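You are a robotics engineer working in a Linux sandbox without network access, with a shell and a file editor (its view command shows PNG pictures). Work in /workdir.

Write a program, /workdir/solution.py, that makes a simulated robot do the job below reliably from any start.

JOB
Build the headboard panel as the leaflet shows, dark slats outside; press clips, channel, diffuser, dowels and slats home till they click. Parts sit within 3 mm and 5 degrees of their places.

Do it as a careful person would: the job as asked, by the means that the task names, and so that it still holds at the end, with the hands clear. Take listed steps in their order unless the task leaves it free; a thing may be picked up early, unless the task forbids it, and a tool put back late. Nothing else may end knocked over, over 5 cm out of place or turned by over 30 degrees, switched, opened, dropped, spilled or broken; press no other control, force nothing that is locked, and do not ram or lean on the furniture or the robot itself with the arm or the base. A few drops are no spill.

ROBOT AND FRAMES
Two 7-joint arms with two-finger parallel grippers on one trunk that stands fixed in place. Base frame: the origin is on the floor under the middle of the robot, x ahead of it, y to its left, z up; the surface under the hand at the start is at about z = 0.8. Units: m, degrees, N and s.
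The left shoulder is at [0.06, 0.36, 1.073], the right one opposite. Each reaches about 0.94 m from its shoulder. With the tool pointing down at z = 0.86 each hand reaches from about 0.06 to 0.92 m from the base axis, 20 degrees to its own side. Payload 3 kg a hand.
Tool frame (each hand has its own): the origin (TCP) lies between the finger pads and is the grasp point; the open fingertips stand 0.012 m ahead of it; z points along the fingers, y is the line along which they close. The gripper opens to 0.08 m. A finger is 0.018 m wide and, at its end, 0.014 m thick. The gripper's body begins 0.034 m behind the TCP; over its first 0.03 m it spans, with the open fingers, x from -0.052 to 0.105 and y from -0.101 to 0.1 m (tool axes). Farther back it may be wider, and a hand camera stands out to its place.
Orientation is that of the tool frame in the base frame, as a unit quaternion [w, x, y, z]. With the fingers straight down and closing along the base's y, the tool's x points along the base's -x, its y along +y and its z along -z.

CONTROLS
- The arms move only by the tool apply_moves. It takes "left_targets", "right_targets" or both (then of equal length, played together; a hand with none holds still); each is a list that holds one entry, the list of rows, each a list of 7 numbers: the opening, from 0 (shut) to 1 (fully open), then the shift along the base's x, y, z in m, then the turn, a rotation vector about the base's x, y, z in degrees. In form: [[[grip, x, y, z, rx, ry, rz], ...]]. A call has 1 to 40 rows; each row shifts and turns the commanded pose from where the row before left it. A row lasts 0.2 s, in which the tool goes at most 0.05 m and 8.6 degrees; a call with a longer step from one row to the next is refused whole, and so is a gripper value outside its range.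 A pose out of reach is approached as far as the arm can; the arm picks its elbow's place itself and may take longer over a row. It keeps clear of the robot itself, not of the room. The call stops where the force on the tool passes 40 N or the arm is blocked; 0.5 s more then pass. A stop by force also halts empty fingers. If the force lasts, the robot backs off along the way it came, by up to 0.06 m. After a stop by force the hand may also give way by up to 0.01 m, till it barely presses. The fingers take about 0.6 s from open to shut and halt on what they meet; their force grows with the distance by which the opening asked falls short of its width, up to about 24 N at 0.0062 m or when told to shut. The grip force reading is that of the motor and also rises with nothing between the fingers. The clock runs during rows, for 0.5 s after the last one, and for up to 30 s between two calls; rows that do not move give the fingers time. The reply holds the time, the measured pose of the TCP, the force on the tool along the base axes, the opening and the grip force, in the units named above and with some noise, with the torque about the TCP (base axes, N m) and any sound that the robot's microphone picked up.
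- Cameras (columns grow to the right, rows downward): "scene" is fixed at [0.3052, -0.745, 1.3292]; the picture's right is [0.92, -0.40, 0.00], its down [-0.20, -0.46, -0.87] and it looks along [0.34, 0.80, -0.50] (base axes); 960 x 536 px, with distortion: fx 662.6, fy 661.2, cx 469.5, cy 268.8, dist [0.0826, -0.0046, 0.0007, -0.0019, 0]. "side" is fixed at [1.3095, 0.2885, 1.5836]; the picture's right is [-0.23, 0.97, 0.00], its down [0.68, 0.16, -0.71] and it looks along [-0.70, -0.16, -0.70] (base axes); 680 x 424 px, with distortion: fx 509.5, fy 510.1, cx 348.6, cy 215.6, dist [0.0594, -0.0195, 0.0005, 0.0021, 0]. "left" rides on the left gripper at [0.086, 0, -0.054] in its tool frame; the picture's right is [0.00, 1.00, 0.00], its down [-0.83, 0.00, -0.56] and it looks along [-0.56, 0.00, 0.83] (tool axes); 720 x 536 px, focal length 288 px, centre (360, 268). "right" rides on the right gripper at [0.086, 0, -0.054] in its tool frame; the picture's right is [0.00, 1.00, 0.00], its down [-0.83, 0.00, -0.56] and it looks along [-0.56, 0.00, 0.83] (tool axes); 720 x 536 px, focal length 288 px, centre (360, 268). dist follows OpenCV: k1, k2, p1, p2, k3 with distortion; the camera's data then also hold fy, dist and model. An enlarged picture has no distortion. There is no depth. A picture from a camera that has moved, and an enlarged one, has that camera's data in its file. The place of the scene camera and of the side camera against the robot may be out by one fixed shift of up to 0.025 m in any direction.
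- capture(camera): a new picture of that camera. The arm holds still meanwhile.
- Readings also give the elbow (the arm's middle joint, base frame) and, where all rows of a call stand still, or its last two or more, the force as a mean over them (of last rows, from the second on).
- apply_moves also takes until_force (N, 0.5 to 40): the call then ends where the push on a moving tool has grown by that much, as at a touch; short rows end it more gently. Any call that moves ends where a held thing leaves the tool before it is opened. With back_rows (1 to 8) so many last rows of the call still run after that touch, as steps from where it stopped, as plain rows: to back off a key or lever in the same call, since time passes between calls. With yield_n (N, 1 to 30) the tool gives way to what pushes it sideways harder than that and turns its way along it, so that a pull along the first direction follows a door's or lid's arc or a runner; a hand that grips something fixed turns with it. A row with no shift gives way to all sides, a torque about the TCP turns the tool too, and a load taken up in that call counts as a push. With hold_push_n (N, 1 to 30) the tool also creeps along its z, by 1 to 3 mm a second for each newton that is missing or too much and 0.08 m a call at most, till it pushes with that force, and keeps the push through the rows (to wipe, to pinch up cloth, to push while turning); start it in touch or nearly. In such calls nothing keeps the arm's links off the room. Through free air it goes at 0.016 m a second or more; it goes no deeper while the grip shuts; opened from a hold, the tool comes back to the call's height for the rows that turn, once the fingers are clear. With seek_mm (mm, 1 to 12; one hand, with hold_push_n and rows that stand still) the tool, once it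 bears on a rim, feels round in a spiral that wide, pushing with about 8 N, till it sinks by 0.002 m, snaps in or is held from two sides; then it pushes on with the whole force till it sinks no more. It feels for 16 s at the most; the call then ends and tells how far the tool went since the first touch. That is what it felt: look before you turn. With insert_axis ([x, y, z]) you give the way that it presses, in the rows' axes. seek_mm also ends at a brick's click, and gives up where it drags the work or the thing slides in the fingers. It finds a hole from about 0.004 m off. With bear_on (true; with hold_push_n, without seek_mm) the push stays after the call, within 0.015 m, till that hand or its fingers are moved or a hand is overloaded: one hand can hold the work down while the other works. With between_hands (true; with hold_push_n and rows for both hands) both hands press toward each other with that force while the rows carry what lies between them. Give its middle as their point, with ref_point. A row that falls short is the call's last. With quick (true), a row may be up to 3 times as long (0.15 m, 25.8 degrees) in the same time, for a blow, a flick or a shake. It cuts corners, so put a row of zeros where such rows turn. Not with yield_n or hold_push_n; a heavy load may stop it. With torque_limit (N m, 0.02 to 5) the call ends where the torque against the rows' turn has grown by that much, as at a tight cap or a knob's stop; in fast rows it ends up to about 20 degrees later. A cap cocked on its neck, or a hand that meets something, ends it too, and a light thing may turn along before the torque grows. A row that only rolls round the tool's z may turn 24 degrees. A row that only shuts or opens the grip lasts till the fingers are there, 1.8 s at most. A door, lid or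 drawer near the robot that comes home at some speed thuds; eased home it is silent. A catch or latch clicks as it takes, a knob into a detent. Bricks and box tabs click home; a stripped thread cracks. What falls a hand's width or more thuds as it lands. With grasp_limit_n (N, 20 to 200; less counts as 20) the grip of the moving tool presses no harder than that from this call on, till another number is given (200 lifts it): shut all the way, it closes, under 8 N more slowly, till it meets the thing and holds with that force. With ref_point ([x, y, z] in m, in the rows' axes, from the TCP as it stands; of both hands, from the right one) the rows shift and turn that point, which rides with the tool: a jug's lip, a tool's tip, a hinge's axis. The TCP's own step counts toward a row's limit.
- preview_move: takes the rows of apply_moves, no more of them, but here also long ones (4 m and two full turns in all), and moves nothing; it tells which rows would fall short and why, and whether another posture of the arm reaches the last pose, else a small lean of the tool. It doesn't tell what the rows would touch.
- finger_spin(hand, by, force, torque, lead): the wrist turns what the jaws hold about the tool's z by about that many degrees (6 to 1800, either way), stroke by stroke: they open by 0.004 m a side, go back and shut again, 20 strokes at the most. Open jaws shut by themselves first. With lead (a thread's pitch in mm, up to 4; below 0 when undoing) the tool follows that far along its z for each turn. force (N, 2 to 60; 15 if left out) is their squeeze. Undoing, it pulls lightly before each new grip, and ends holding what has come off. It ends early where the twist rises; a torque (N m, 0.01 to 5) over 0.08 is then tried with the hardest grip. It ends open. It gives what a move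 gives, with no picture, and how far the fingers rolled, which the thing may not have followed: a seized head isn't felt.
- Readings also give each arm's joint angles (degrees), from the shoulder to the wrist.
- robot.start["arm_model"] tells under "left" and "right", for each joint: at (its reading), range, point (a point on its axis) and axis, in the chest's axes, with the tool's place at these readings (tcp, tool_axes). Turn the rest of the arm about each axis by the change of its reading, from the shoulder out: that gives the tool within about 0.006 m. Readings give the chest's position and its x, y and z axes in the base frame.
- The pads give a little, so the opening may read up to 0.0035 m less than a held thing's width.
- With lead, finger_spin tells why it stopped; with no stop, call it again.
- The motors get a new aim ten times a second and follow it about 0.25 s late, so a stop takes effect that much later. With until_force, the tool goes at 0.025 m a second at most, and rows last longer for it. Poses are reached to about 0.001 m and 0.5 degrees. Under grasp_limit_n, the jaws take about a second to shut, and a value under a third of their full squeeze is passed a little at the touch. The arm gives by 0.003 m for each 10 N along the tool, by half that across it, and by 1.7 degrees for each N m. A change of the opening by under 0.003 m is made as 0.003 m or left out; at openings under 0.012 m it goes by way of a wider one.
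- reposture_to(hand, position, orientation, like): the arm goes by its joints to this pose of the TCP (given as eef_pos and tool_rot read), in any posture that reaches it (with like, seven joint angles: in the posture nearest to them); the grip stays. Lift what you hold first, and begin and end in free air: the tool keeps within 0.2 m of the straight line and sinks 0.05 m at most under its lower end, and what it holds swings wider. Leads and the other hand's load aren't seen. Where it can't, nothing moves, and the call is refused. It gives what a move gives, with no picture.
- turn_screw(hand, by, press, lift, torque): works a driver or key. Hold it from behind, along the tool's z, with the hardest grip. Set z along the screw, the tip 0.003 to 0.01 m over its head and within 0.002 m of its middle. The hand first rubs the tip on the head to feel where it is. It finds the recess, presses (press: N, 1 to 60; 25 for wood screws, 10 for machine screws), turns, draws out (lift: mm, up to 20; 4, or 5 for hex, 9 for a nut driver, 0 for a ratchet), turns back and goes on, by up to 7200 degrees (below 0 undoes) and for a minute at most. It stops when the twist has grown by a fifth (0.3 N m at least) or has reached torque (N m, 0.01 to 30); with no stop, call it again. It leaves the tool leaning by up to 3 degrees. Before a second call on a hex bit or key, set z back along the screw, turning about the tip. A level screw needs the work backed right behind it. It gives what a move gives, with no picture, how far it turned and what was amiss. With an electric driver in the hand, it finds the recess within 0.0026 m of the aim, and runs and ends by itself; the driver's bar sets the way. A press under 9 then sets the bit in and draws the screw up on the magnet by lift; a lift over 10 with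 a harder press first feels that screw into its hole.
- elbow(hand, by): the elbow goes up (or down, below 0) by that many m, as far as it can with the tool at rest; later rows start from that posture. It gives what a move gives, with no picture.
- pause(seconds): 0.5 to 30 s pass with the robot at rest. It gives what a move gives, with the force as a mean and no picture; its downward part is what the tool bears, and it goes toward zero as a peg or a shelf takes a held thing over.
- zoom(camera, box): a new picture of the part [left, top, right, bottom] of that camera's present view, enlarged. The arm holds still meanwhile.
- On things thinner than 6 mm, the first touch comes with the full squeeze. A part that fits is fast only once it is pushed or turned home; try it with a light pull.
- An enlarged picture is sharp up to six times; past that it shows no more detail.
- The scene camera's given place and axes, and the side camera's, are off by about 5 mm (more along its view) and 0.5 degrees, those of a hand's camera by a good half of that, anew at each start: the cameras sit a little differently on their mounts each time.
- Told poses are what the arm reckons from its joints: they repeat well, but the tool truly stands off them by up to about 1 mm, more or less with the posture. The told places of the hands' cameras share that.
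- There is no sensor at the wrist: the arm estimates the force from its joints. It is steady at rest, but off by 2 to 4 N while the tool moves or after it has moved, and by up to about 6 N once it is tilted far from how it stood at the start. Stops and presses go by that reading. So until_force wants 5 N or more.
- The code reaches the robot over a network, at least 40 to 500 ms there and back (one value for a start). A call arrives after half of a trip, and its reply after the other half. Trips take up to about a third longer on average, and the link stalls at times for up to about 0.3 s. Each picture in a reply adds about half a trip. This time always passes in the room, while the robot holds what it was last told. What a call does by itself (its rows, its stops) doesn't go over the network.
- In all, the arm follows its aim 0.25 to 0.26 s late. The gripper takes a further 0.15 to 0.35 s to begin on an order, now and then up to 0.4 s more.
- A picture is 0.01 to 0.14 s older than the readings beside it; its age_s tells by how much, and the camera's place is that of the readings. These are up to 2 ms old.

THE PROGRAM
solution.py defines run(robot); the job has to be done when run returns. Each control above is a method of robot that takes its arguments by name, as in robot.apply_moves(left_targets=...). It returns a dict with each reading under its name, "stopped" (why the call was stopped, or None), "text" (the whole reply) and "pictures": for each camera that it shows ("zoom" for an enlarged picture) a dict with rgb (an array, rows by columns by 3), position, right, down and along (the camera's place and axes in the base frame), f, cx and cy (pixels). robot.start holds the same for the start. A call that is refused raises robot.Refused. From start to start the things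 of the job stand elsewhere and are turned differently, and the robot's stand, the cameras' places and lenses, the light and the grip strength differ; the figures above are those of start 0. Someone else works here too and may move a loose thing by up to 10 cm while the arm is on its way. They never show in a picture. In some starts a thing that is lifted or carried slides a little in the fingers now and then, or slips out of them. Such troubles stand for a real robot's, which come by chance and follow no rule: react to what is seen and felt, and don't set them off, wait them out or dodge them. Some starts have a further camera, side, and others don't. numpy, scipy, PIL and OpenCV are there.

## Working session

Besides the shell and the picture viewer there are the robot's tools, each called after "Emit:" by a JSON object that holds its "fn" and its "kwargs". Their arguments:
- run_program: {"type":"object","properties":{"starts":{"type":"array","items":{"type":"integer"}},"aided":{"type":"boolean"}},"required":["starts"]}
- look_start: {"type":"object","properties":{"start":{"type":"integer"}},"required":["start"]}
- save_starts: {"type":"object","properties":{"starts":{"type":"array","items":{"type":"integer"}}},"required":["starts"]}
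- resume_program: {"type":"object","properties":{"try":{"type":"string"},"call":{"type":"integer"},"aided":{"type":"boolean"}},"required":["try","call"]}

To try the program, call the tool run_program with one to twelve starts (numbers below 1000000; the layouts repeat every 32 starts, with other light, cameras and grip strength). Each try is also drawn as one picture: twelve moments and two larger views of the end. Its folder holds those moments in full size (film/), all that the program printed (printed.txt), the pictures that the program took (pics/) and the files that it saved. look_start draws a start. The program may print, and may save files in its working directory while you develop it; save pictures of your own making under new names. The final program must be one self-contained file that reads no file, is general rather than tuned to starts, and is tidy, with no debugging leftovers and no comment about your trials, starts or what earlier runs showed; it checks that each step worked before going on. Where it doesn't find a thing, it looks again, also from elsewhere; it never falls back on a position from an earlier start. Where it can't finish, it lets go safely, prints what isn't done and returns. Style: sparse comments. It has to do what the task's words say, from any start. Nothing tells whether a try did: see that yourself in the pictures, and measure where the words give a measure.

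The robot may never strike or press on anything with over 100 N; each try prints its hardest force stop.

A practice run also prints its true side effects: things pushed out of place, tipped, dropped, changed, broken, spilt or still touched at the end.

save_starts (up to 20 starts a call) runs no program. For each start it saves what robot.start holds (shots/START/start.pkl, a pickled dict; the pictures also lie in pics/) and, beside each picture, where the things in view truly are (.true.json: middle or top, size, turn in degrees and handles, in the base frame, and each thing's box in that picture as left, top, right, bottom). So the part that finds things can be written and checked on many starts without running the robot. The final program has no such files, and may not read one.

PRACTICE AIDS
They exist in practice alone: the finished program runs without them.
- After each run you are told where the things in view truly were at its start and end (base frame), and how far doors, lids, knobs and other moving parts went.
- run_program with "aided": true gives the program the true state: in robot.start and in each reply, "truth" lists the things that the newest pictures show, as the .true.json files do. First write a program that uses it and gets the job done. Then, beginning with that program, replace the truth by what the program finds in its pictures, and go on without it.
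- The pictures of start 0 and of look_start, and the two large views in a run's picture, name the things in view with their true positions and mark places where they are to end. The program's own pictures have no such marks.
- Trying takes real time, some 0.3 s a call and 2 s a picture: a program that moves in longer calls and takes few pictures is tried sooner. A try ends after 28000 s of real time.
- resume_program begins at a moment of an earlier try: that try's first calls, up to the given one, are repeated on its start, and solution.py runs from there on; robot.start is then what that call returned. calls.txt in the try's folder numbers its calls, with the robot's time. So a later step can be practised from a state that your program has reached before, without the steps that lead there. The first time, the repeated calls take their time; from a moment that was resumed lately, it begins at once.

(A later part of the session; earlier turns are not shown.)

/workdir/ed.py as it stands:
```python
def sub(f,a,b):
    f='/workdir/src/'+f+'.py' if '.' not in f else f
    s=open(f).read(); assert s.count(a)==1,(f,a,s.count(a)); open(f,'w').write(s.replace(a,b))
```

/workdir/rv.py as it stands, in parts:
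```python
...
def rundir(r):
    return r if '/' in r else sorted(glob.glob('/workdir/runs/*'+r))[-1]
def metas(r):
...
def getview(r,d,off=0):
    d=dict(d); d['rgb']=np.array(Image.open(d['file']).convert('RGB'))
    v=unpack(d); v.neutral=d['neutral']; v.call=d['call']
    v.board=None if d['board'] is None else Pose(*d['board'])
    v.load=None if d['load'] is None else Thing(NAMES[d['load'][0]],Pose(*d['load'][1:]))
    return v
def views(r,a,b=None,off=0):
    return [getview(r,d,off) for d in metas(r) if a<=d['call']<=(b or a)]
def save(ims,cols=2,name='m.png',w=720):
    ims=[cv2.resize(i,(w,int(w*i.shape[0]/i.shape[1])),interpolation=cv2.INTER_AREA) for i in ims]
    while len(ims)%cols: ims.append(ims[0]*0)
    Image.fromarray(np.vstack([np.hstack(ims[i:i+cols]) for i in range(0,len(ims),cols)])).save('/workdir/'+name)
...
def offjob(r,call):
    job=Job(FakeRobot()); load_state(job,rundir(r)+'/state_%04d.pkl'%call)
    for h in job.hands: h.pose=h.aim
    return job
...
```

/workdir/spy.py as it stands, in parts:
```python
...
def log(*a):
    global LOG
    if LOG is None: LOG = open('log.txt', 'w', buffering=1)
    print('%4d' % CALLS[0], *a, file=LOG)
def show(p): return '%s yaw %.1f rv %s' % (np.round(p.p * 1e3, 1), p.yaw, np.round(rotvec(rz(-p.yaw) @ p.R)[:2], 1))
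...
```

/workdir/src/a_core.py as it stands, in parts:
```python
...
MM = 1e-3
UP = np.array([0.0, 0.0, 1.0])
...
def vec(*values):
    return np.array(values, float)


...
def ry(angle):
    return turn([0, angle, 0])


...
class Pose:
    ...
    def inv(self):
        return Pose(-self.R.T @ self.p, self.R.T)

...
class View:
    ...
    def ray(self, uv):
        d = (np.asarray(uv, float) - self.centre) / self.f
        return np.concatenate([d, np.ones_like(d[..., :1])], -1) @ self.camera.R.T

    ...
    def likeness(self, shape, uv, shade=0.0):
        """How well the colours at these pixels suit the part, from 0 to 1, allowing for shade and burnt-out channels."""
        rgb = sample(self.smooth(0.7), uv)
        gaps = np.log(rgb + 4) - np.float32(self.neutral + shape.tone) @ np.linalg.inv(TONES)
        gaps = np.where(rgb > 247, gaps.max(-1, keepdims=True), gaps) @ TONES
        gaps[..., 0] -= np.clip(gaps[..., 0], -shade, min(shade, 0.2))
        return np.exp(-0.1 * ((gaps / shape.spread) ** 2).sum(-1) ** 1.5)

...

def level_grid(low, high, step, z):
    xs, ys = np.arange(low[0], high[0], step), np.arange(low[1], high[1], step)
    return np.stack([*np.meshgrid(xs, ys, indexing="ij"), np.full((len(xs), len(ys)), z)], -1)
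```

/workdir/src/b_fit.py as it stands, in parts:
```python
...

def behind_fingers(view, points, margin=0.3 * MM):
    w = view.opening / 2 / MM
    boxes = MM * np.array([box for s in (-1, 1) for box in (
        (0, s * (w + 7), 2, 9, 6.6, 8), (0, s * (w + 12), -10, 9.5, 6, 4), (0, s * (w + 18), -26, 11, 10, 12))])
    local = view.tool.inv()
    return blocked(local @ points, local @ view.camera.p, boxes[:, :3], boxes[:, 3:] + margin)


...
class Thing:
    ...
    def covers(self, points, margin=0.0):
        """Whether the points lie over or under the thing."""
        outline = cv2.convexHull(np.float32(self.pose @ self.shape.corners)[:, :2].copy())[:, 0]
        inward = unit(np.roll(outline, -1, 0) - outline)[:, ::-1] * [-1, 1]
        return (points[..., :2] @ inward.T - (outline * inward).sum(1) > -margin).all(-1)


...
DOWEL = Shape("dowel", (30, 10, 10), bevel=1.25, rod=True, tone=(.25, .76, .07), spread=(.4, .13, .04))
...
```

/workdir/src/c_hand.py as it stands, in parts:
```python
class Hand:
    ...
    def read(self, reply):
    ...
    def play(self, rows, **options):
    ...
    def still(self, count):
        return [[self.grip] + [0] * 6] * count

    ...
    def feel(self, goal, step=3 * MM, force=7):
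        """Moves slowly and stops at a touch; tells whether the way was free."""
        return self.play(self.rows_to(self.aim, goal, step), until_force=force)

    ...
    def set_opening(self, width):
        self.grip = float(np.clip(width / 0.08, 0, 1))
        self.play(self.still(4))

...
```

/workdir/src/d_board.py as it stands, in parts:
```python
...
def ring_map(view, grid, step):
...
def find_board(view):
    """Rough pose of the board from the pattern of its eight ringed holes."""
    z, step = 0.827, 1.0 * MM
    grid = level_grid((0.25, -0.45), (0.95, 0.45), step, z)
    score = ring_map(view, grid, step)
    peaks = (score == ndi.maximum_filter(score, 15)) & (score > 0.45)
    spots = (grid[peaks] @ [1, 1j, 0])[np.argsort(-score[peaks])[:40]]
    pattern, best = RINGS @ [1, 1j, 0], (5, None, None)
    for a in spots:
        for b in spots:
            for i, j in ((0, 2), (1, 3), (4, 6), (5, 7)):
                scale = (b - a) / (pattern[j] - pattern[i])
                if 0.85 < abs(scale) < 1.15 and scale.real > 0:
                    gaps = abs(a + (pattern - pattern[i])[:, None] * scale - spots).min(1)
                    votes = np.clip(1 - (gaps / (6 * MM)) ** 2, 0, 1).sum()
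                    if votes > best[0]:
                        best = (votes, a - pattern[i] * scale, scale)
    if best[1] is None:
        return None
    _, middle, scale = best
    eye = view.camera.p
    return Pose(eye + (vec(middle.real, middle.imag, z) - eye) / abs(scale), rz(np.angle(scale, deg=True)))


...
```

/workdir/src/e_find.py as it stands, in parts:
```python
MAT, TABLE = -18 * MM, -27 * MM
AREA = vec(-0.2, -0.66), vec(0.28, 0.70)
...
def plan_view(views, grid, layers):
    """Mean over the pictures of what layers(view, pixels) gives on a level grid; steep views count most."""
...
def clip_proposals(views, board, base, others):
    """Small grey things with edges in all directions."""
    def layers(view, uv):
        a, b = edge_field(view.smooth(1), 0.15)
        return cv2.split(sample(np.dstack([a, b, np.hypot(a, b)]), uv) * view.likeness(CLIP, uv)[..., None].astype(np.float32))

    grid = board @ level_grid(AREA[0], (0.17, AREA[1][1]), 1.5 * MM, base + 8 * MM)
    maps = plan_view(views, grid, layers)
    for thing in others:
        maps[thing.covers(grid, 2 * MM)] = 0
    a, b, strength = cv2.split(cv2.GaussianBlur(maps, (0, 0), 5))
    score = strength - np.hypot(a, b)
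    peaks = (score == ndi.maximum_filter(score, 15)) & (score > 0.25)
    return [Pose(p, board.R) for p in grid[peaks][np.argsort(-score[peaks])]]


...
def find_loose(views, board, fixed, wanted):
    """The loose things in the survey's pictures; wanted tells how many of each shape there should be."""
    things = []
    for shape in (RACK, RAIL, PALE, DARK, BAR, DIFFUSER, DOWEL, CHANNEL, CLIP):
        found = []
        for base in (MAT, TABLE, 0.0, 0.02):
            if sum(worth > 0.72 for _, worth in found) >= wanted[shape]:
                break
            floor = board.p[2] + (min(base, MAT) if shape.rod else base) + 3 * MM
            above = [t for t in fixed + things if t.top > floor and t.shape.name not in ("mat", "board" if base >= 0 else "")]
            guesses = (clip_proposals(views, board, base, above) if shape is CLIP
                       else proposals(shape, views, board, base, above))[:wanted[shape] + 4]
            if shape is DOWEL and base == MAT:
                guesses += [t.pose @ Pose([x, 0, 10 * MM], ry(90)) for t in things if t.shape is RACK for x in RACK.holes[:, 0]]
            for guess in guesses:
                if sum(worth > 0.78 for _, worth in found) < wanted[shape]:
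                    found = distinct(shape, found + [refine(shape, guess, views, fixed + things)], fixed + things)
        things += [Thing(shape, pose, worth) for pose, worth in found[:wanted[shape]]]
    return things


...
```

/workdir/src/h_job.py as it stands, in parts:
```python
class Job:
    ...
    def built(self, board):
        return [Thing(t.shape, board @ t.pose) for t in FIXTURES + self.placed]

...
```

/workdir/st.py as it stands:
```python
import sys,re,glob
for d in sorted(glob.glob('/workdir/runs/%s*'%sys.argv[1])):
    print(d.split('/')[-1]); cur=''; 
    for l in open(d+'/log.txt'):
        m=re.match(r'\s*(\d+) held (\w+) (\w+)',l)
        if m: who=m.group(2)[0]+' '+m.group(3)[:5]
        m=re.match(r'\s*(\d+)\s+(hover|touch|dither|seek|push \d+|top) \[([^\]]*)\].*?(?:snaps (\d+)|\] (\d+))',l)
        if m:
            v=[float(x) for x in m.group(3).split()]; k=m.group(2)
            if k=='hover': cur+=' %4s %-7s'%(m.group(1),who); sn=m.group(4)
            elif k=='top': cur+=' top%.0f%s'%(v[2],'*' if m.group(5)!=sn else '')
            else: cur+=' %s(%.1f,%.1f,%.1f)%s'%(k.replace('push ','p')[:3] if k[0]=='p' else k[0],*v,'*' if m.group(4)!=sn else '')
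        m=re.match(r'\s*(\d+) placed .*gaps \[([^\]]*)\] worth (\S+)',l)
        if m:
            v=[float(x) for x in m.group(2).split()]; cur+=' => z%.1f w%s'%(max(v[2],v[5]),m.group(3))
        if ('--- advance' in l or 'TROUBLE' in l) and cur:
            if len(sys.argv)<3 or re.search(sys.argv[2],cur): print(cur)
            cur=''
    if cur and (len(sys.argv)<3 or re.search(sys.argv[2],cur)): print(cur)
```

```bash
cd /workdir && awk '$1>=226 && $1<=236' runs/022_start100/trace.txt | cut -c1-420; echo; awk '$1>=876 && $1<=886' runs/022_start105/trace.txt | cut -c1-420; echo;  awk '$1>=830 && $1<=853' runs/022_start97/trace.txt | cut -c1-300; sed -n 226,233p runs/022_start100/calls.txt | cut -c1-400
```

```text
226 t479 cpu57 install/insert/feel/play r [ 634.2 -100.5  845.2] F [-1.1 -1.6  0.3] w22.2 [-1.0, 35.0, 26.0, 108.0, -22.0, 42.0, 38.0] {'until_force': 6} ["stopped in row 5 (right hand): the force on the tool changed by as much as was asked; the commanded pose now lies on the row's line, as far along as the tool got"]
227 t481 cpu57 install/insert/push/play r [ 634.6 -100.1  844.9] F [-4.  -2.4 15.4] w22.2 [-1.0, 35.0, 26.0, 108.0, -22.0, 42.0, 38.0] {'hold_push_n': 14} 
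228 t484 cpu57 install/insert/push/play r [634.6 -99.7 844.7] F [-3.8 -3.4 20.5] w22.2 [-0.0, 35.0, 26.0, 108.0, -22.0, 42.0, 38.0] {'hold_push_n': 20} 
229 t486 cpu57 install/insert/push/play r [ 634.2 -100.1  843.3] F [-6.1 -5.3 27.2] w22.2 [-0.0, 35.0, 26.0, 108.0, -23.0, 41.0, 39.0] {'hold_push_n': 26} ['heard: snap']
230 t489 cpu57 insert/let_go/set_opening/play r [ 634.2 -100.1  843.3] F [-0.6 -1.7 -1.9] w28.1 [-0.0, 35.0, 26.0, 109.0, -23.0, 41.0, 39.0]  
231 t490 cpu57 insert/let_go/feel/play r [ 633.6 -100.2  839.1] F [-0.9 -1.6  0.4] w28.1 [0.0, 36.0, 26.0, 108.0, -23.0, 41.0, 39.0] {'until_force': 6} ['stopped in row 2 (right hand): the force on the tool passed its limit at 40 N (the readings are from after the stop); the commanded pose is now the measured one']
232 t492 cpu57 insert/let_go/set_opening/play r [ 633.7 -100.3  839.2] F [-0.3 -0.7 -1.4] w34.0 [-0.0, 36.0, 26.0, 108.0, -23.0, 41.0, 39.0]  
233 t495 cpu57 insert/let_go/feel/play r [ 633.2 -100.6  885.1] F [-0.4 -1.1 -2.3] w34.0 [-2.0, 31.0, 28.0, 109.0, -20.0, 45.0, 37.0] {'until_force': 6} 
234 t496 cpu57 insert/let_go/go/play r [ 633.2 -100.7  884.9] F [-0.3 -0.9 -2. ] w34.0 [-2.0, 31.0, 28.0, 109.0, -20.0, 45.0, 37.0]  
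235 t498 cpu57 secure/offset/go/play r [ 634.9 -140.6  905.4] F [-1.3 -1.1 -1.4] w48.1 [-6.0, 26.0, 28.0, 112.0, -17.0, 46.0, 32.0]  

876 t1758 cpu130 install/insert/settle/play l [691.5  53.7 873.4] F [ 2.8 -0.7 -1.3] w29.4 [28.7, 39.9, -3.4, 89.9, 2.9, 50.3, 24.1] {'until_force': 9} 
877 t1762 cpu130 install/insert/feel/play l [691.8  53.9 849.1] F [ 1.9 -1.5  0.3] w29.4 [28.0, 42.0, -3.0, 90.0, 3.0, 48.0, 24.0] {'until_force': 6} ["stopped in row 14 (left hand): the force on the tool changed by as much as was asked; the commanded pose now lies on the row's line, as far along as the tool got"]
878 t1764 cpu130 install/insert/push/play l [692.   53.1 848.8] F [ 1.7 -0.1 13.5] w29.4 [29.0, 42.0, -3.0, 90.0, 3.0, 48.0, 24.0] {'hold_push_n': 14} 
879 t1766 cpu130 install/insert/push/play l [692.2  53.1 848.7] F [-0.5  1.  18.8] w29.4 [29.0, 42.0, -3.0, 90.0, 3.0, 47.0, 24.0] {'hold_push_n': 20} 
880 t1768 cpu130 install/insert/push/play l [691.9  53.3 847.6] F [-3.4  3.1 24.6] w29.4 [29.0, 42.0, -3.0, 90.0, 3.0, 47.0, 24.0] {'hold_push_n': 26} ['heard: snap']
881 t1771 cpu130 insert/let_go/set_opening/play l [691.9  53.3 847.7] F [ 1.7 -0.7  1.3] w35.3 [29.0, 42.0, -3.0, 90.0, 3.0, 47.0, 24.0]  
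882 t1772 cpu130 insert/let_go/feel/play l [690.4  54.7 840.5] F [ 1.  -2.   0.7] w35.3 [28.0, 43.0, -3.0, 90.0, 3.0, 47.0, 24.0] {'until_force': 6} ['stopped in row 3 (left hand): the force on the tool passed its limit at 40 N (the readings are from after the stop); the commanded pose is now the measured one']
883 t1774 cpu130 insert/let_go/set_opening/play l [690.5  54.8 840.5] F [ 0.7 -1.6  0.8] w41.4 [28.0, 43.0, -3.0, 90.0, 3.0, 47.0, 24.0]  
884 t1777 cpu130 insert/let_go/feel/play l [691.2  53.2 886.8] F [ 0.8 -1.6 -1.5] w41.4 [29.0, 38.0, -3.0, 90.0, 3.0, 50.0, 24.0] {'until_force': 6} 
885 t1778 cpu130 insert/let_go/go/play l [691.2  53.3 886.5] F [ 0.9 -1.5 -1.5] w41.4 [29.0, 38.0, -3.0, 90.0, 3.0, 50.0, 24.0]  
886 t1780 cpu130 secure/offset/go/play l [692.2  13.1 906.7] F [ 0.7 -1.  -1. ] w48.4 [31.0, 40.0, -3.0, 84.0, 2.0, 56.0, 28.0]  

830 t1565 cpu92 insert/creep/feel/play l [ 659.9 -153.5  872. ] F [-1.4 -1.4  2.3] w29.2 [26.0, 64.0, 28.0, 52.0, -26.0, 68.0, -130.0] {'until_force': 7} 
831 t1568 cpu92 install/insert/feel/play l [ 660.2 -153.9  847.7] F [ 1.6 -0.7  6. ] w29.2 [27.0, 66.0, 27.0, 52.0, -27.0, 66.0, -130.0] {'until_force': 6} 
832 t1570 cpu92 install/insert/push/play l [ 660.2 -153.9  847.6] F [ 0.8 -0.5 13.4] w29.2 [27.0, 66.0, 27.0, 53.0, -27.0, 66.0, -130.0] {'hold_push_n': 14} 
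833 t1572 cpu92 install/insert/push/play l [ 660.2 -153.9  847.5] F [ 1.2 -1.8 19.1] w29.2 [27.0, 66.0, 27.0, 53.0, -26.0, 66.0, -130.0] {'hold_push_n': 20} 
834 t1574 cpu92 install/insert/push/play l [ 660.3 -154.   847.5] F [-1.1  0.1 25.2] w29.2 [27.0, 66.0, 27.0, 53.0, -26.0, 66.0, -130.0] {'hold_push_n': 26} 
835 t1577 cpu92 insert/let_go/set_opening/play l [ 660.3 -153.9  847.7] F [ 0.8 -1.   2.5] w35.2 [27.0, 65.0, 27.0, 53.0, -26.0, 66.0, -130.0]  
836 t1578 cpu92 insert/let_go/feel/play l [ 658.8 -152.4  839.4] F [ 0.9 -0.2  2.2] w35.2 [27.0, 66.0, 27.0, 52.0, -26.0, 66.0, -130.0] {'until_force': 6} ["stopped in row 3 (left hand): the force on the tool changed by as much as was asked; the commanded pose now lies on the row's line, as far alon
837 t1580 cpu92 insert/let_go/set_opening/play l [ 658.8 -152.4  839.5] F [ 1.1 -1.   2.2] w41.2 [27.0, 66.0, 27.0, 52.0, -26.0, 66.0, -130.0]  
838 t1583 cpu92 insert/let_go/feel/play l [ 659.1 -153.4  885.5] F [ 1.9 -2.2  2.2] w41.2 [26.0, 62.0, 28.0, 53.0, -26.0, 69.0, -131.0] {'until_force': 6} 
839 t1584 cpu92 insert/let_go/go/play l [ 659.2 -153.4  885.2] F [ 2.  -2.2  2.2] w41.2 [26.0, 62.0, 28.0, 53.0, -26.0, 69.0, -131.0]  
840 t1586 cpu92 secure/offset/go/play l [ 688.5 -112.6  905.1] F [-2.2 -1.8  1.3] w48.2 [23.0, 60.0, 28.0, 53.0, -25.0, 71.0, -135.0]  
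842 t1593 cpu92 secure/press/go/play l [ 686.3 -149.5  885.4] F [ 0.4 -2.1  3. ] w0.0 [37.0, 74.0, 6.0, 26.0, -6.0, 80.0, 28.0]  
843 t1594 cpu92 secure/press/go/play l [ 685.9 -149.2  884.8] F [-0.4 -1.9  4. ] w0.0 [39.0, 72.0, -1.0, 31.0, 1.0, 78.0, 30.0] {'until_force': 8} 
844 t1596 cpu92 run/complete/recover/wait r [ 449.  -530.1 1060.3] F [ 0.6 -1.4 -0.7] w47.7 [-1.0, -22.0, -21.0, 142.0, -9.0, 59.0, -16.0]  
845 t1597 cpu92 complete/recover/go/play r [ 449.  -530.1 1060.3] F [ 0.5 -1.4 -0.7] w47.7 [-1.0, -22.0, -21.0, 142.0, -9.0, 59.0, -16.0]  
846 t1598 cpu92 run/complete/recover/wait r [ 449.  -530.1 1060.3] F [ 0.5 -1.4 -0.7] w47.7 [-1.0, -22.0, -21.0, 142.0, -9.0, 59.0, -16.0]  
847 t1600 cpu92 complete/recover/go/play l [ 685.9 -149.2  884.9] F [-0.5 -2.1  4. ] w0.0 [39.0, 72.0, -1.0, 31.0, 1.0, 78.0, 30.0]  
848 t1605 cpu92 recover/park/go/play l [ 449.6  429.9 1061.7] F [ 1.  -2.4  3.4] w0.0 [11.0, -28.0, -20.0, 146.0, -10.0, 60.0, -2.0]  
849 t1610 cpu92 secure/offset/go/play l [ 689.4 -112.1  905.9] F [ 0.4 -3.1  3.4] w47.7 [37.0, 57.0, -0.0, 54.0, 0.0, 69.0, 37.0]  
851 t1612 cpu92 secure/press/go/play l [ 689.5 -145.7  889.6] F [-0.4 -0.9  2.9] w0.0 [39.0, 75.0, 0.0, 25.0, -0.0, 80.0, 38.0]  
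852 t1613 cpu92 secure/press/go/play l [ 688.4 -146.8  887.4] F [ 0.5 -2.2  4.2] w0.0 [39.0, 73.0, 0.0, 27.0, -0.0, 79.0, 38.0] {'until_force': 8} 
853 t1614 cpu92 run/complete/recover/wait r [ 448.9 -530.1 1060.3] F [ 0.  -0.9 -1.3] w47.7 [-1.0, -22.0, -21.0, 142.0, -9.0, 59.0, -16.0]  
226 479.0 s apply_moves
227 481.2 s apply_moves
228 483.5 s apply_moves
229 485.8 s apply_moves
230 488.7 s apply_moves
231 489.9 s apply_moves
232 491.8 s apply_moves
233 494.6 s apply_moves
```

```bash
cd /workdir && python3 - <<'E'
from ed import sub
sub('c_hand','''        self.grip, self.neutral = 1.0, np.zeros(3)
''','''        self.grip, self.neutral, self.sunk = 1.0, np.zeros(3), 0.0
''')
sub('c_hand','''        self.aim = self.pose
        return self.snaps > before
''','''        self.aim, self.sunk = self.pose, 0.6 * MM * force
        return self.snaps > before

    def ease(self):
        """After a push the commanded pose lies deeper than the tool; one quick row takes that back."""
        if self.sunk:
            self.play([[self.grip, *(UP * self.sunk), 0, 0, 0]] + self.still(2))
            self.aim, self.sunk = self.pose, 0.0
''')
sub('h_job','''            hand.set_opening(hand.width + extra)
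            if hand.feel(clear, 5 * MM, 6):''','''            hand.set_opening(hand.width + extra)
            hand.ease()
            if hand.feel(clear, 5 * MM, 6):''')
E
for s in 101 105; do grep -c "heard.*snap" runs/022_start$s/trace.txt; done; python3 st.py 022 | grep -E "start|dowel" | grep -v '\*' | cut -c1-260; grep -E "survey|inspect" runs/022_start99/log.txt | awk '$1>=820' | cut -c1-330
```

```text
16
16
022_start100
022_start101
022_start102
022_start105
022_start107
022_start108
022_start128
022_start97
022_start99
 859 survey [('rack', -115, 280, -13, 0.97), ('pale slat', 35, 255, -9, 0.95), ('pale slat', -47, 465, -12, 0.9), ('dark slat', 35, 190, -9, 0.95), ('dark slat', 126, 374, -9, 0.9), ('dowel', -165, 191, -22, 0.81)]
 863 inspect left dowel [-165.4  190.4  -22.1] yaw 53.7 rv [-0. -0.] moved 0.1 worth 0.90 last 0.83
 879 inspect right dowel [-13.  -60.    5.1] yaw 69.7 rv [0. 0.] moved 0.6 worth 0.91 last 0.91
 966 survey [('rack', -115, 280, -13, 0.97), ('pale slat', 35, 255, -9, 0.94), ('pale slat', -47, 465, -12, 0.9), ('dark slat', 35, 190, -9, 0.95), ('dark slat', 126, 374, -9, 0.9), ('dowel', -127, 107, 0, 0.69)]
 970 inspect left dowel [-128.2  107.3    1. ] yaw 88.3 rv [ 1.1 -3. ] moved 1.4 worth 0.35 last 0.00
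1004 survey [('rack', -115, 280, -13, 0.96), ('pale slat', 35, 255, -9, 0.95), ('pale slat', -47, 465, -11, 0.9), ('dark slat', 35, 190, -9, 0.94), ('dark slat', 126, 374, -9, 0.9), ('dowel', -127, 108, -2, 0.71)]
1036 survey [('rack', -115, 280, -13, 0.97), ('pale slat', 35, 255, -9, 0.95), ('pale slat', -47, 465, -12, 0.89), ('dark slat', 35, 190, -9, 0.95), ('dark slat', 126, 374, -9, 0.9), ('dowel', -128, 107, -1, 0.69)]
1068 survey [('rack', -115, 280, -13, 0.96), ('pale slat', 35, 255, -9, 0.95), ('pale slat', -47, 465, -12, 0.9), ('dark slat', 35, 190, -9, 0.95), ('dark slat', 126, 374, -9, 0.9), ('dowel', -127, 107, 0, 0.68)]
1100 survey [('rack', -115, 280, -13, 0.97), ('pale slat', 35, 255, -9, 0.95), ('pale slat', -47, 465, -12, 0.9), ('dark slat', 35, 190, -9, 0.95), ('dark slat', 126, 374, -9, 0.89)]
1145 survey [('rack', -115, 280, -13, 0.97), ('pale slat', 35, 255, -9, 0.92), ('pale slat', -47, 465, -12, 0.91), ('dark slat', 126, 374, -9, 0.9), ('dark slat', 35, 190, -9, 0.89), ('dowel', -128, -110, -5, 0.74)]
1178 survey [('rack', -115, 280, -13, 0.97), ('pale slat', 35, 255, -9, 0.95), ('pale slat', -47, 465, -12, 0.9), ('dark slat', 35, 190, -9, 0.95), ('dark slat', 126, 374, -9, 0.9)]
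1222 survey [('rack', -115, 280, -13, 0.96), ('pale slat', 35, 255, -9, 0.92), ('pale slat', -47, 465, -12, 0.9), ('dark slat', 126, 374, -9, 0.9), ('dark slat', 35, 190, -9, 0.89), ('dowel', -127, -110, -6, 0.75)]
```

```bash
cd /workdir && for s in 101 105; do n=$(grep -n "felt False" runs/022_start$s/log.txt | tail -100 | awk -F: '{print $1}' | tr '\n' ' '); python3 - <<E
L=open('runs/022_start$s/log.txt').read().split('\n')
idx=[i for i,l in enumerate(L) if 'felt False' in l and '--- advance' in L[i+1]]
for i in idx: print('\n'.join(l[:150] for l in L[i-32:i+1]))
print()
E
done
```

```text
 741 set down left dowel [  1.4 105.3   4.8] yaw 180.0 rv [-180.    0.] tilt -0
 747 --- advance dowel 2 cpu 190
 752 inspect left dowel [  6.3 104.6   4.8] yaw -179.4 rv [0. 0.] moved 5.0 worth 0.90 last 0.90
 752 plan left dowel direct score 17.0 margin 4.0 opening 20.0 [ -5.7 104.4  13.7] yaw 0.6 rv [-0. -0.]
 755 picked left dowel width 8.6 of 10.0 off [-0.1 -0.7 -0.1]
 761 held left dowel [-12.2   0.    8.8] -> [-12.   -0.    8.2] turn [ 0.   1.3 -0. ] worth 0.71
 765 offer [ 0.3  0.3 -0.3] q 0.95
 776 held right dowel [-0.3  0.  15.4] -> [ 0.6 -0.1 14.7] turn [0.1 2.8 0. ] worth 0.93
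 776 board right [-0.  -0.2  0.1] yaw 0.22 q 0.59
 784    hover [ 0.2  0.1 15.3] F [-0.2  1.2 -0.1] w 9.0 snaps 10 
 785    touch [ 0.2  0.1 11. ] F [-0.6  1.2 -0.5] w 9.0 snaps 10 stopped in row 5 (right hand): the force on the tool changed
 786    dither [0.1 0.3 6.3] F [-2.4 -0.1  4.5] w 9.0 snaps 10 
 787    push 13 [0.4 0.1 4.4] F [-2.8  0.  12.8] w 9.0 snaps 10 
 788    push 18 [ 0.7 -0.   0.6] F [ 1.   1.3 13.9] w 9.0 snaps 10 
 794 board right [-0.1  0.4  0.1] yaw 0.16 q 0.63
 794 placed dowel gaps [-0.1 -0.6  0.5  0.1  0.2  0.5] worth 0.74 felt False
 797    top [-0.5  0.1  0.9] [0.3 0.4 7.3] 11 
 798    top [-0.2  0.7  0.6] [-1.1 -0.6 13.3] 11 
 799    top [-0.3  0.8 -0.3] [-1.4 -1.1 20.5] 11 
 800    top [-0.4  1.  -0.4] [-3.4 -2.7 27.5] 11 
 801    top [-0.4  1.1 -0.6] [-5.4 -2.9 36. ] 11 
 802    top [ 0.5  1.1 -0.4] [1.1 0.7 2.4] 11 stopped in row 3 (right hand): the force on the tool passed its limit 
 805 board right [ 0.2 -0.1 -0.2] yaw 0.15 q 0.62
 805 placed dowel gaps [-0.   0.3 -0.5 -0.3  0.2 -0.5] worth 0.74 felt False
 808    top [ 0.1  0.2 -0.8] [-2.2 -0.7 15.7] 11 
 809    top [ 0.2  0.9 -1.2] [-2.1 -1.1 29.6] 11 
 810    top [ 1.7  1.3 -0.5] [-0.2  0.3  1.2] 11 stopped in row 4 (right hand): the force on the tool passed its limit 
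 813 board right [-0.1  0.2  0.3] yaw 0.10 q 0.61
 813 placed dowel gaps [-0.1  0.5 -0.9 -0.1  0.  -0.9] worth 0.73 felt False
 816    top [ 0.4  0.3 -1.3] [-2.4 -1.5 25. ] 11 
 817    top [ 2.3  0.5 -1.1] [-0.9 -5.   7.1] 11 stopped in row 4 (right hand): the force on the tool passed its limit 
 820 board right [ 0.2 -0.2  0.1] yaw 0.12 q 0.65
 820 placed dowel gaps [-0.6  1.5  0.1 -0.3  0.2  0.1] worth 0.75 felt False

 309 placed diffuser gaps [-0.3 -0.3  0.4 -0.3 -0.1  0.6] worth 0.87 felt True
 309 --- advance dowel 8 cpu 81
 314 inspect right dowel [-147.1  206.   -14.6] yaw 128.3 rv [-0.  0.] moved 2.3 worth 0.89 last 0.85
 314 plan right dowel direct score 9.8 margin 3.5 opening 18.5 [-156.4  216.6   -5.7] yaw -51.7 rv [ 0. -0.]
 317 picked right dowel width 8.7 of 10.0 off [ 0.5  0.1 -0.8]
 323 held right dowel [-13.8   0.    8. ] -> [-13.5   0.    8. ] turn [ 0.   0.3 -0.2] worth 0.69
 327 offer [ 0.5  0.9 -0.3] q 0.94
 338 held left dowel [ 0.4  0.  15.8] -> [ 0.9  0.1 15.2] turn [-0.2 -0.  -0. ] worth 0.89
 338 board left [0.5 0.8 0.2] yaw -0.19 q 0.63
 340    hover [-0.2  0.2 15.6] F [ 0.5 -1.5 -0.4] w 9.0 snaps 4 
 341    touch [-0.3 -0.2  7. ] F [ 0.  -1.8 -2.5] w 9.0 snaps 4 stopped in row 8 (left hand): the force on the tool changed 
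 342    push 13 [0.6 0.2 4.3] F [-0.6  0.1 12.4] w 9.0 snaps 4 
 343    push 18 [0.8 0.3 0.1] F [ 0.4 -0.8 15.1] w 9.0 snaps 4 
 349 board left [ 0.6  0.1 -0.3] yaw -0.09 q 0.61
 349 placed dowel gaps [ 0.7 -0.4  1.1 -0.4 -0.2  1.1] worth 0.78 felt False
 352    top [0.9 0.3 0.2] [-0.6 -0.2 10.1] 5 
 353    top [1.  0.1 0. ] [-0.9 -0.4 15.8] 5 
 354    top [ 0.5 -0.1 -0.1] [-1.4 -0.3 21.4] 5 
 355    top [ 0.5 -0.2 -0.3] [-3.4  2.2 29.5] 5 
 356    top [ 0.4 -0.2 -0.3] [-4.1  2.  35.3] 5 
 357    top [ 2.   0.1 -0.6] [ 1.5 -1.2  0.9] 5 stopped in row 3 (left hand): the force on the tool passed its limit a
 360 board left [-0.  -0.2  0.1] yaw -0.10 q 0.60
 360 placed dowel gaps [ 0.5 -1.2 -0.8 -0.1  0.  -0.8] worth 0.66 felt False
 363    top [-0.2 -0.3 -0.7] [-0.4  0.6 13.6] 5 
 364    top [-0.1 -0.5 -1.4] [-1.5  0.5 27. ] 5 
 365    top [ 0.5 -0.1 -2.1] [-1.1  0.6 38.9] 5 
 366    top [ 1.5  0.2 -0.9] [-0.3 -1.3  4.9] 5 stopped in row 2 (left hand): the force on the tool passed its limit a
 369 board left [ 0.1 -0.3 -0.1] yaw -0.06 q 0.62
 369 placed dowel gaps [ 0.2 -0.2 -1.2 -0.2  0.1 -1.2] worth 0.80 felt False
 372    top [ 0.1 -0.7 -1.2] [-0.4 -0.3 22.4] 5 
 373    top [ 1.8 -1.5 -1. ] [-1.5  0.   5.8] 5 stopped in row 4 (left hand): the force on the tool passed its limit a
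 376 board left [-0.1  0.2 -0.1] yaw -0.10 q 0.62
 376 placed dowel gaps [ 0.1 -0.2 -0.9 -0.2  0.3 -0.9] worth 0.80 felt False
```

```bash
cd /workdir && awk '$1>=788 && $1<=797' runs/022_start101/trace.txt | grep snap | cut -c1-200; awk '$1>=343 && $1<=352' runs/022_start105/trace.txt | grep snap | cut -c1-200; cat > t.py <<'E'
from rv import *
V=views('022_start99',970,1004)
print([(v.call,v.d['hand']) for v in V])
save([v.rgb for v in V if abs(v.tool.p[1]-.1)<.05],2,w=720)
E
python3 t.py; awk '$1>=879 && $1<=935' runs/022_start99/log.txt | cut -c1-200
```

```text
796 t1505 cpu193 secure/press/feel/play r [651.3   2.3 858.1] F [-0.8  0.5  1. ] w0.0 [33.0, 40.0, -2.0, 92.0, 2.0, 48.0, 31.0] {'until_force': 6} ['heard: snap', "stopped in row 11 (right hand): the 
344 t679 cpu87 insert/let_go/set_opening/play l [753.6  54.1 845.8] F [ 0.2 -1.1 -0.7] w14.8 [27.0, 54.0, -5.0, 70.0, 5.0, 56.0, 21.0]  ['heard: snap']
[(970, 'left'), (978, 'right'), (980, 'right'), (982, 'right'), (984, 'right'), (986, 'right'), (988, 'right'), (992, 'left'), (994, 'left'), (996, 'left'), (999, 'left'), (1001, 'left'), (1003, 'left')]
 879 inspect right dowel [-13.  -60.    5.1] yaw 69.7 rv [0. 0.] moved 0.6 worth 0.91 last 0.91
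 879 plan right dowel direct score 16.7 margin 4.0 opening 20.0 [-17.1 -71.2  14. ] yaw 69.7 rv [0. 0.]
 883 picked right dowel width 8.5 of 10.0 off [-0.2 -0.5  0.4]
 889 held right dowel [-12.6   0.    9.3] -> [-12.3  -0.    8.7] turn [-0.   0.6  0.1] worth 0.74
 893 offer [ 0.1 -0.3 -0.7] q 0.95
 907 held left dowel [ 0.1  0.  15.6] -> [ 1.3 -0.1 14.5] turn [0.4 3.  0. ] worth 0.84
 907 board left [ 0.3  0.1 -0.2] yaw -0.03 q 0.57
 914    hover [-0.2 -0.1 15.1] F [-1.1 -1.1 -1.3] w 8.6 snaps 10 
 915    touch [ 0.1 -0.2 11.7] F [-0.7 -1.7 -0.5] w 8.6 snaps 10 stopped in row 5 (left hand): the force on the tool changed 
 916    dither [ 0.4 -0.1  6.5] F [-1.7 -0.8  4.7] w 8.6 snaps 10 
 917    push 13 [ 0.9 -0.1  4.9] F [-1.8 -1.1 12.8] w 8.6 snaps 10 
 918    push 18 [ 1.  -0.3  4.3] F [-1.5 -0.1 17.4] w 8.6 snaps 10 
 924 board left [ 0.  -0.1  0.2] yaw -0.02 q 0.60
 924 placed dowel gaps [ 1.5 -0.4  4.5  0.6  0.3  4.5] worth 0.78 felt False
 927    top [ 0.  -0.2  3.8] [-0.9 -0.5  6.2] 10 
 928    top [ 0.  -0.2  3.6] [-0.3 -0.7 13.4] 10 
 929    top [-0.6 -0.1  0.9] [-0.5 -0.6 15.6] 10 
 930    top [-0.4 -0.1 -0.2] [-4. -1. 23.] 11 
 933 board left [0.2 0.2 0.3] yaw -0.06 q 0.56
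 933 placed dowel gaps [ 0.1  0.2 -0.1 -0.2  0.  -0.1] worth 0.75 felt True
 933 --- advance dowel 1 cpu 141
 933 TROUBLE no dowel is found that can be gripped
```

View /workdir/m.png

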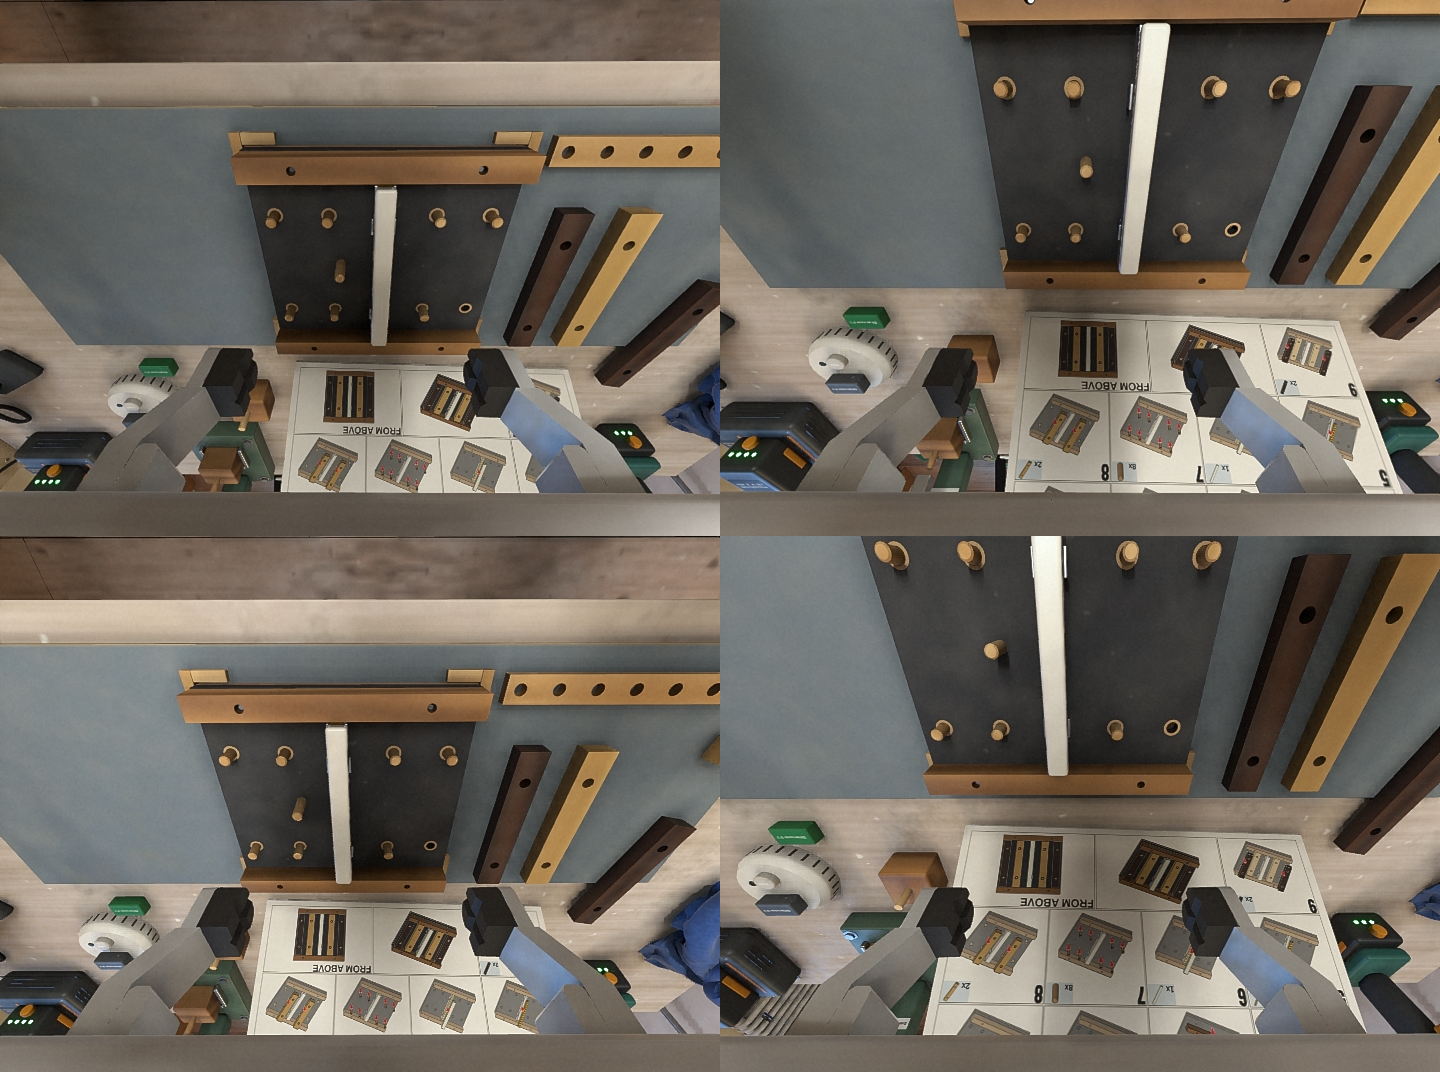

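```bash
cd /workdir && cat > t.py <<'E'
from rv import *
for r in sorted(glob.glob('runs/02[12]_start*')):
    M=metas(r); out=[]
    for h in ('left','right'):
        ds=[d for d in M if d['hand']==h and d['f']<300 and d['board'] is not None][:40:3]
        V=[getview(r,d) for d in ds]
        sd=np.std([v.rgb[:,330:390,1].astype(float).mean(1) for v in V],0)
        g=np.mean([abs(np.diff(v.rgb[:,330:390,1].astype(float).mean(1))) for v in V],0)
        row=440+g[440:].argmax(); v=V[0]
        c=v.tool.inv()@v.camera.p; d=v.tool.R.T@v.ray(vec(360,row+.5))
        out.append('%s row %d g %.0f cam %s x@-34 %.1f'%(h[0],row,g[row],(c/MM).round(1),(c+d*(-.034-c[2])/d[2])[0]/MM))
    print(r[5:],*out)
E
python3 t.py
```

```text
021_start70 l row 509 g 58 cam [ 88.2  -0.9 -55.2] x@-34 13.1 r row 517 g 53 cam [ 88.6   2.7 -54.3] x@-34 12.9
021_start72 l row 520 g 22 cam [ 84.6  -2.7 -52.6] x@-34 13.3 r row 514 g 19 cam [ 89.1   0.3 -54.7] x@-34 13.1
021_start77 l row 492 g 42 cam [ 92.5  -0.8 -59.6] x@-34 13.0 r row 523 g 7 cam [ 86.   -0.2 -50. ] x@-34 23.4
021_start78 l row 485 g 45 cam [ 87.9   0.2 -58.5] x@-34 13.4 r row 488 g 6 cam [ 83.    2.8 -49. ] x@-34 38.2
021_start79 l row 518 g 27 cam [ 86.3  -0.1 -54. ] x@-34 13.0 r row 525 g 29 cam [ 85.1   0.6 -51.9] x@-34 13.1
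021_start96 l row 534 g 79 cam [ 84.1   0.3 -50.8] x@-34 12.6 r row 498 g 24 cam [ 86.4   1.  -56.2] x@-34 13.7
022_start100 l row 512 g 44 cam [ 84.1  -0.8 -53.4] x@-34 13.3 r row 505 g 38 cam [ 89.2  -0.9 -56.3] x@-34 13.3
022_start101 l row 447 g 13 cam [ 87.4  -0.1 -50.1] x@-34 50.9 r row 528 g 38 cam [ 85.3  -0.1 -51.2] x@-34 13.2
022_start102 l row 513 g 40 cam [ 90.7   0.8 -55. ] x@-34 12.8 r row 511 g 25 cam [ 85.8   2.4 -54.6] x@-34 12.9
022_start105 l row 534 g 36 cam [ 85.6   2.8 -50.9] x@-34 13.0 r row 489 g 14 cam [ 84.5   1.6 -57.3] x@-34 13.5
022_start107 l row 486 g 37 cam [ 91.1  -1.3 -59.4] x@-34 13.8 r row 508 g 44 cam [ 83.7  -2.3 -54. ] x@-34 13.1
022_start108 l row 503 g 46 cam [ 86.5   0.7 -55.7] x@-34 13.1 r row 503 g 20 cam [ 87.1  -0.5 -55.3] x@-34 13.3
022_start128 l row 521 g 40 cam [ 87.1  -3.9 -53.1] x@-34 12.6 r row 460 g 20 cam [ 84.2  -1.8 -50.3] x@-34 44.2
022_start97 l row 528 g 32 cam [ 86.    1.4 -51.9] x@-34 12.4 r row 496 g 19 cam [ 88.8  -0.6 -57.7] x@-34 13.2
022_start99 l row 498 g 50 cam [ 89.3   0.7 -57.7] x@-34 13.2 r row 491 g 24 cam [ 89.4   0.1 -58.4] x@-34 13.7
```

```bash
cd /workdir && python3 - <<'E'
from ed import sub
f='a_core' if 'def behind_fingers' in open('src/a_core.py').read() else 'b_fit'
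sub(f,'''(0, s * (w + 18), -26, 11, 10, 12))])''','''(0, s * (w + 18), -26, 11, 10, 12))]
                          + [(0, 0, -70, 14, 101, 36)])''')
sub('e_find','''    score = strength - np.hypot(a, b)
    peaks = (score == ndi.maximum_filter(score, 15)) & (score > 0.25)
    return [Pose(p, board.R) for p in grid[peaks][np.argsort(-score[peaks])]]
''','''    return [Pose(p, board.R) for p in peaks(strength - np.hypot(a, b), grid, 0.25)]


def upright_proposals(views, board, base, others):
    """Places where the top of a standing dowel shows."""
    grid = board @ level_grid(*AREA, 1.5 * MM, base + DOWEL.size[0])
    colour = plan_view(views, grid, lambda view, uv: [view.likeness(DOWEL, uv, 0.2)] * 3)[..., 0]
    score = ndi.gaussian_filter(colour, 1.5) - ndi.gaussian_filter(colour, 4)
    for thing in others:
        score[thing.covers(grid, 2 * MM)] = 0
    return [Pose(p - UP * DOWEL.size[0] / 2, ry(90)) for p in peaks(score, grid, 0.2)]
''')
sub('a_core','''def level_grid(''','''def peaks(score, grid, least):
    """The grid's points where the score has a peak, the highest first."""
    tops = (score == ndi.maximum_filter(score, 15)) & (score > least)
    return grid[tops][np.argsort(-score[tops])]


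def level_grid(''') if 'def level_grid(' in open('src/a_core.py').read() else print('other file')
sub('d_board','''    score = ring_map(view, grid, step)
    peaks = (score == ndi.maximum_filter(score, 15)) & (score > 0.45)
    spots = (grid[peaks] @ [1, 1j, 0])[np.argsort(-score[peaks])[:40]]
''','''    spots = peaks(ring_map(view, grid, step), grid, 0.45)[:40] @ [1, 1j, 0]
''')
sub('e_find','''            if shape is DOWEL and base == MAT:
''','''            if shape is DOWEL:
                guesses += upright_proposals(views, board, base, above)[:wanted[shape] + 2]
            if shape is DOWEL and base == MAT:
''')
E
cat > tsurvey.py <<'E'
# tsurvey.py RUN CALL : redo the survey that ended at CALL
from rv import *
import time
r,call=sys.argv[1],int(sys.argv[2])
sts=[int(f[-8:-4]) for f in sorted(glob.glob(rundir(r)+'/state_*.pkl'))]
job=offjob(r,min(s for s in sts if s>=call))
M=[d for d in metas(r) if d['call']<=call and d['f']<300 and d['load'] is None]
n=int(sys.argv[3]) if len(sys.argv)>3 else 12
V=[getview(r,d) for d in M[-n:]]
for v in V: v.neutral=[h for h in job.hands if h.name==v.d['hand']][0].neutral
t=time.time(); L=find_loose(V,job.board,job.built(job.board),job.wanted)
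for x in L: print(x.shape.name,show(job.board.inv()@x.pose),'%.2f'%x.worth)
print(time.time()-t)
E
python3 tsurvey.py 022_start99 1004; python3 tsurvey.py 022_start99 859 | grep dowel
```

```text
rack [-114.8  280.1  -13. ] yaw 90.0 rv [ 0. -0.] 0.96
pale slat [ 35.1 255.   -9.1] yaw -0.0 rv [-0.  0.] 0.95
pale slat [-46.8 465.  -11.5] yaw 80.7 rv [-0.1  4.1] 0.90
dark slat [ 35.  190.   -9.1] yaw -0.0 rv [-0.  0.] 0.94
dark slat [125.8 373.9  -9. ] yaw 168.3 rv [-0. -0.] 0.90
dowel [ -4.  -42.2  14.9] yaw 26.1 rv [20.4 88.1] 0.85
14.419087409973145
dowel [ -4.6 -42.8  15.5] yaw 58.3 rv [53.  78.1] 0.86
dowel [-165.4  190.5  -22. ] yaw 53.4 rv [0. 0.] 0.81
```

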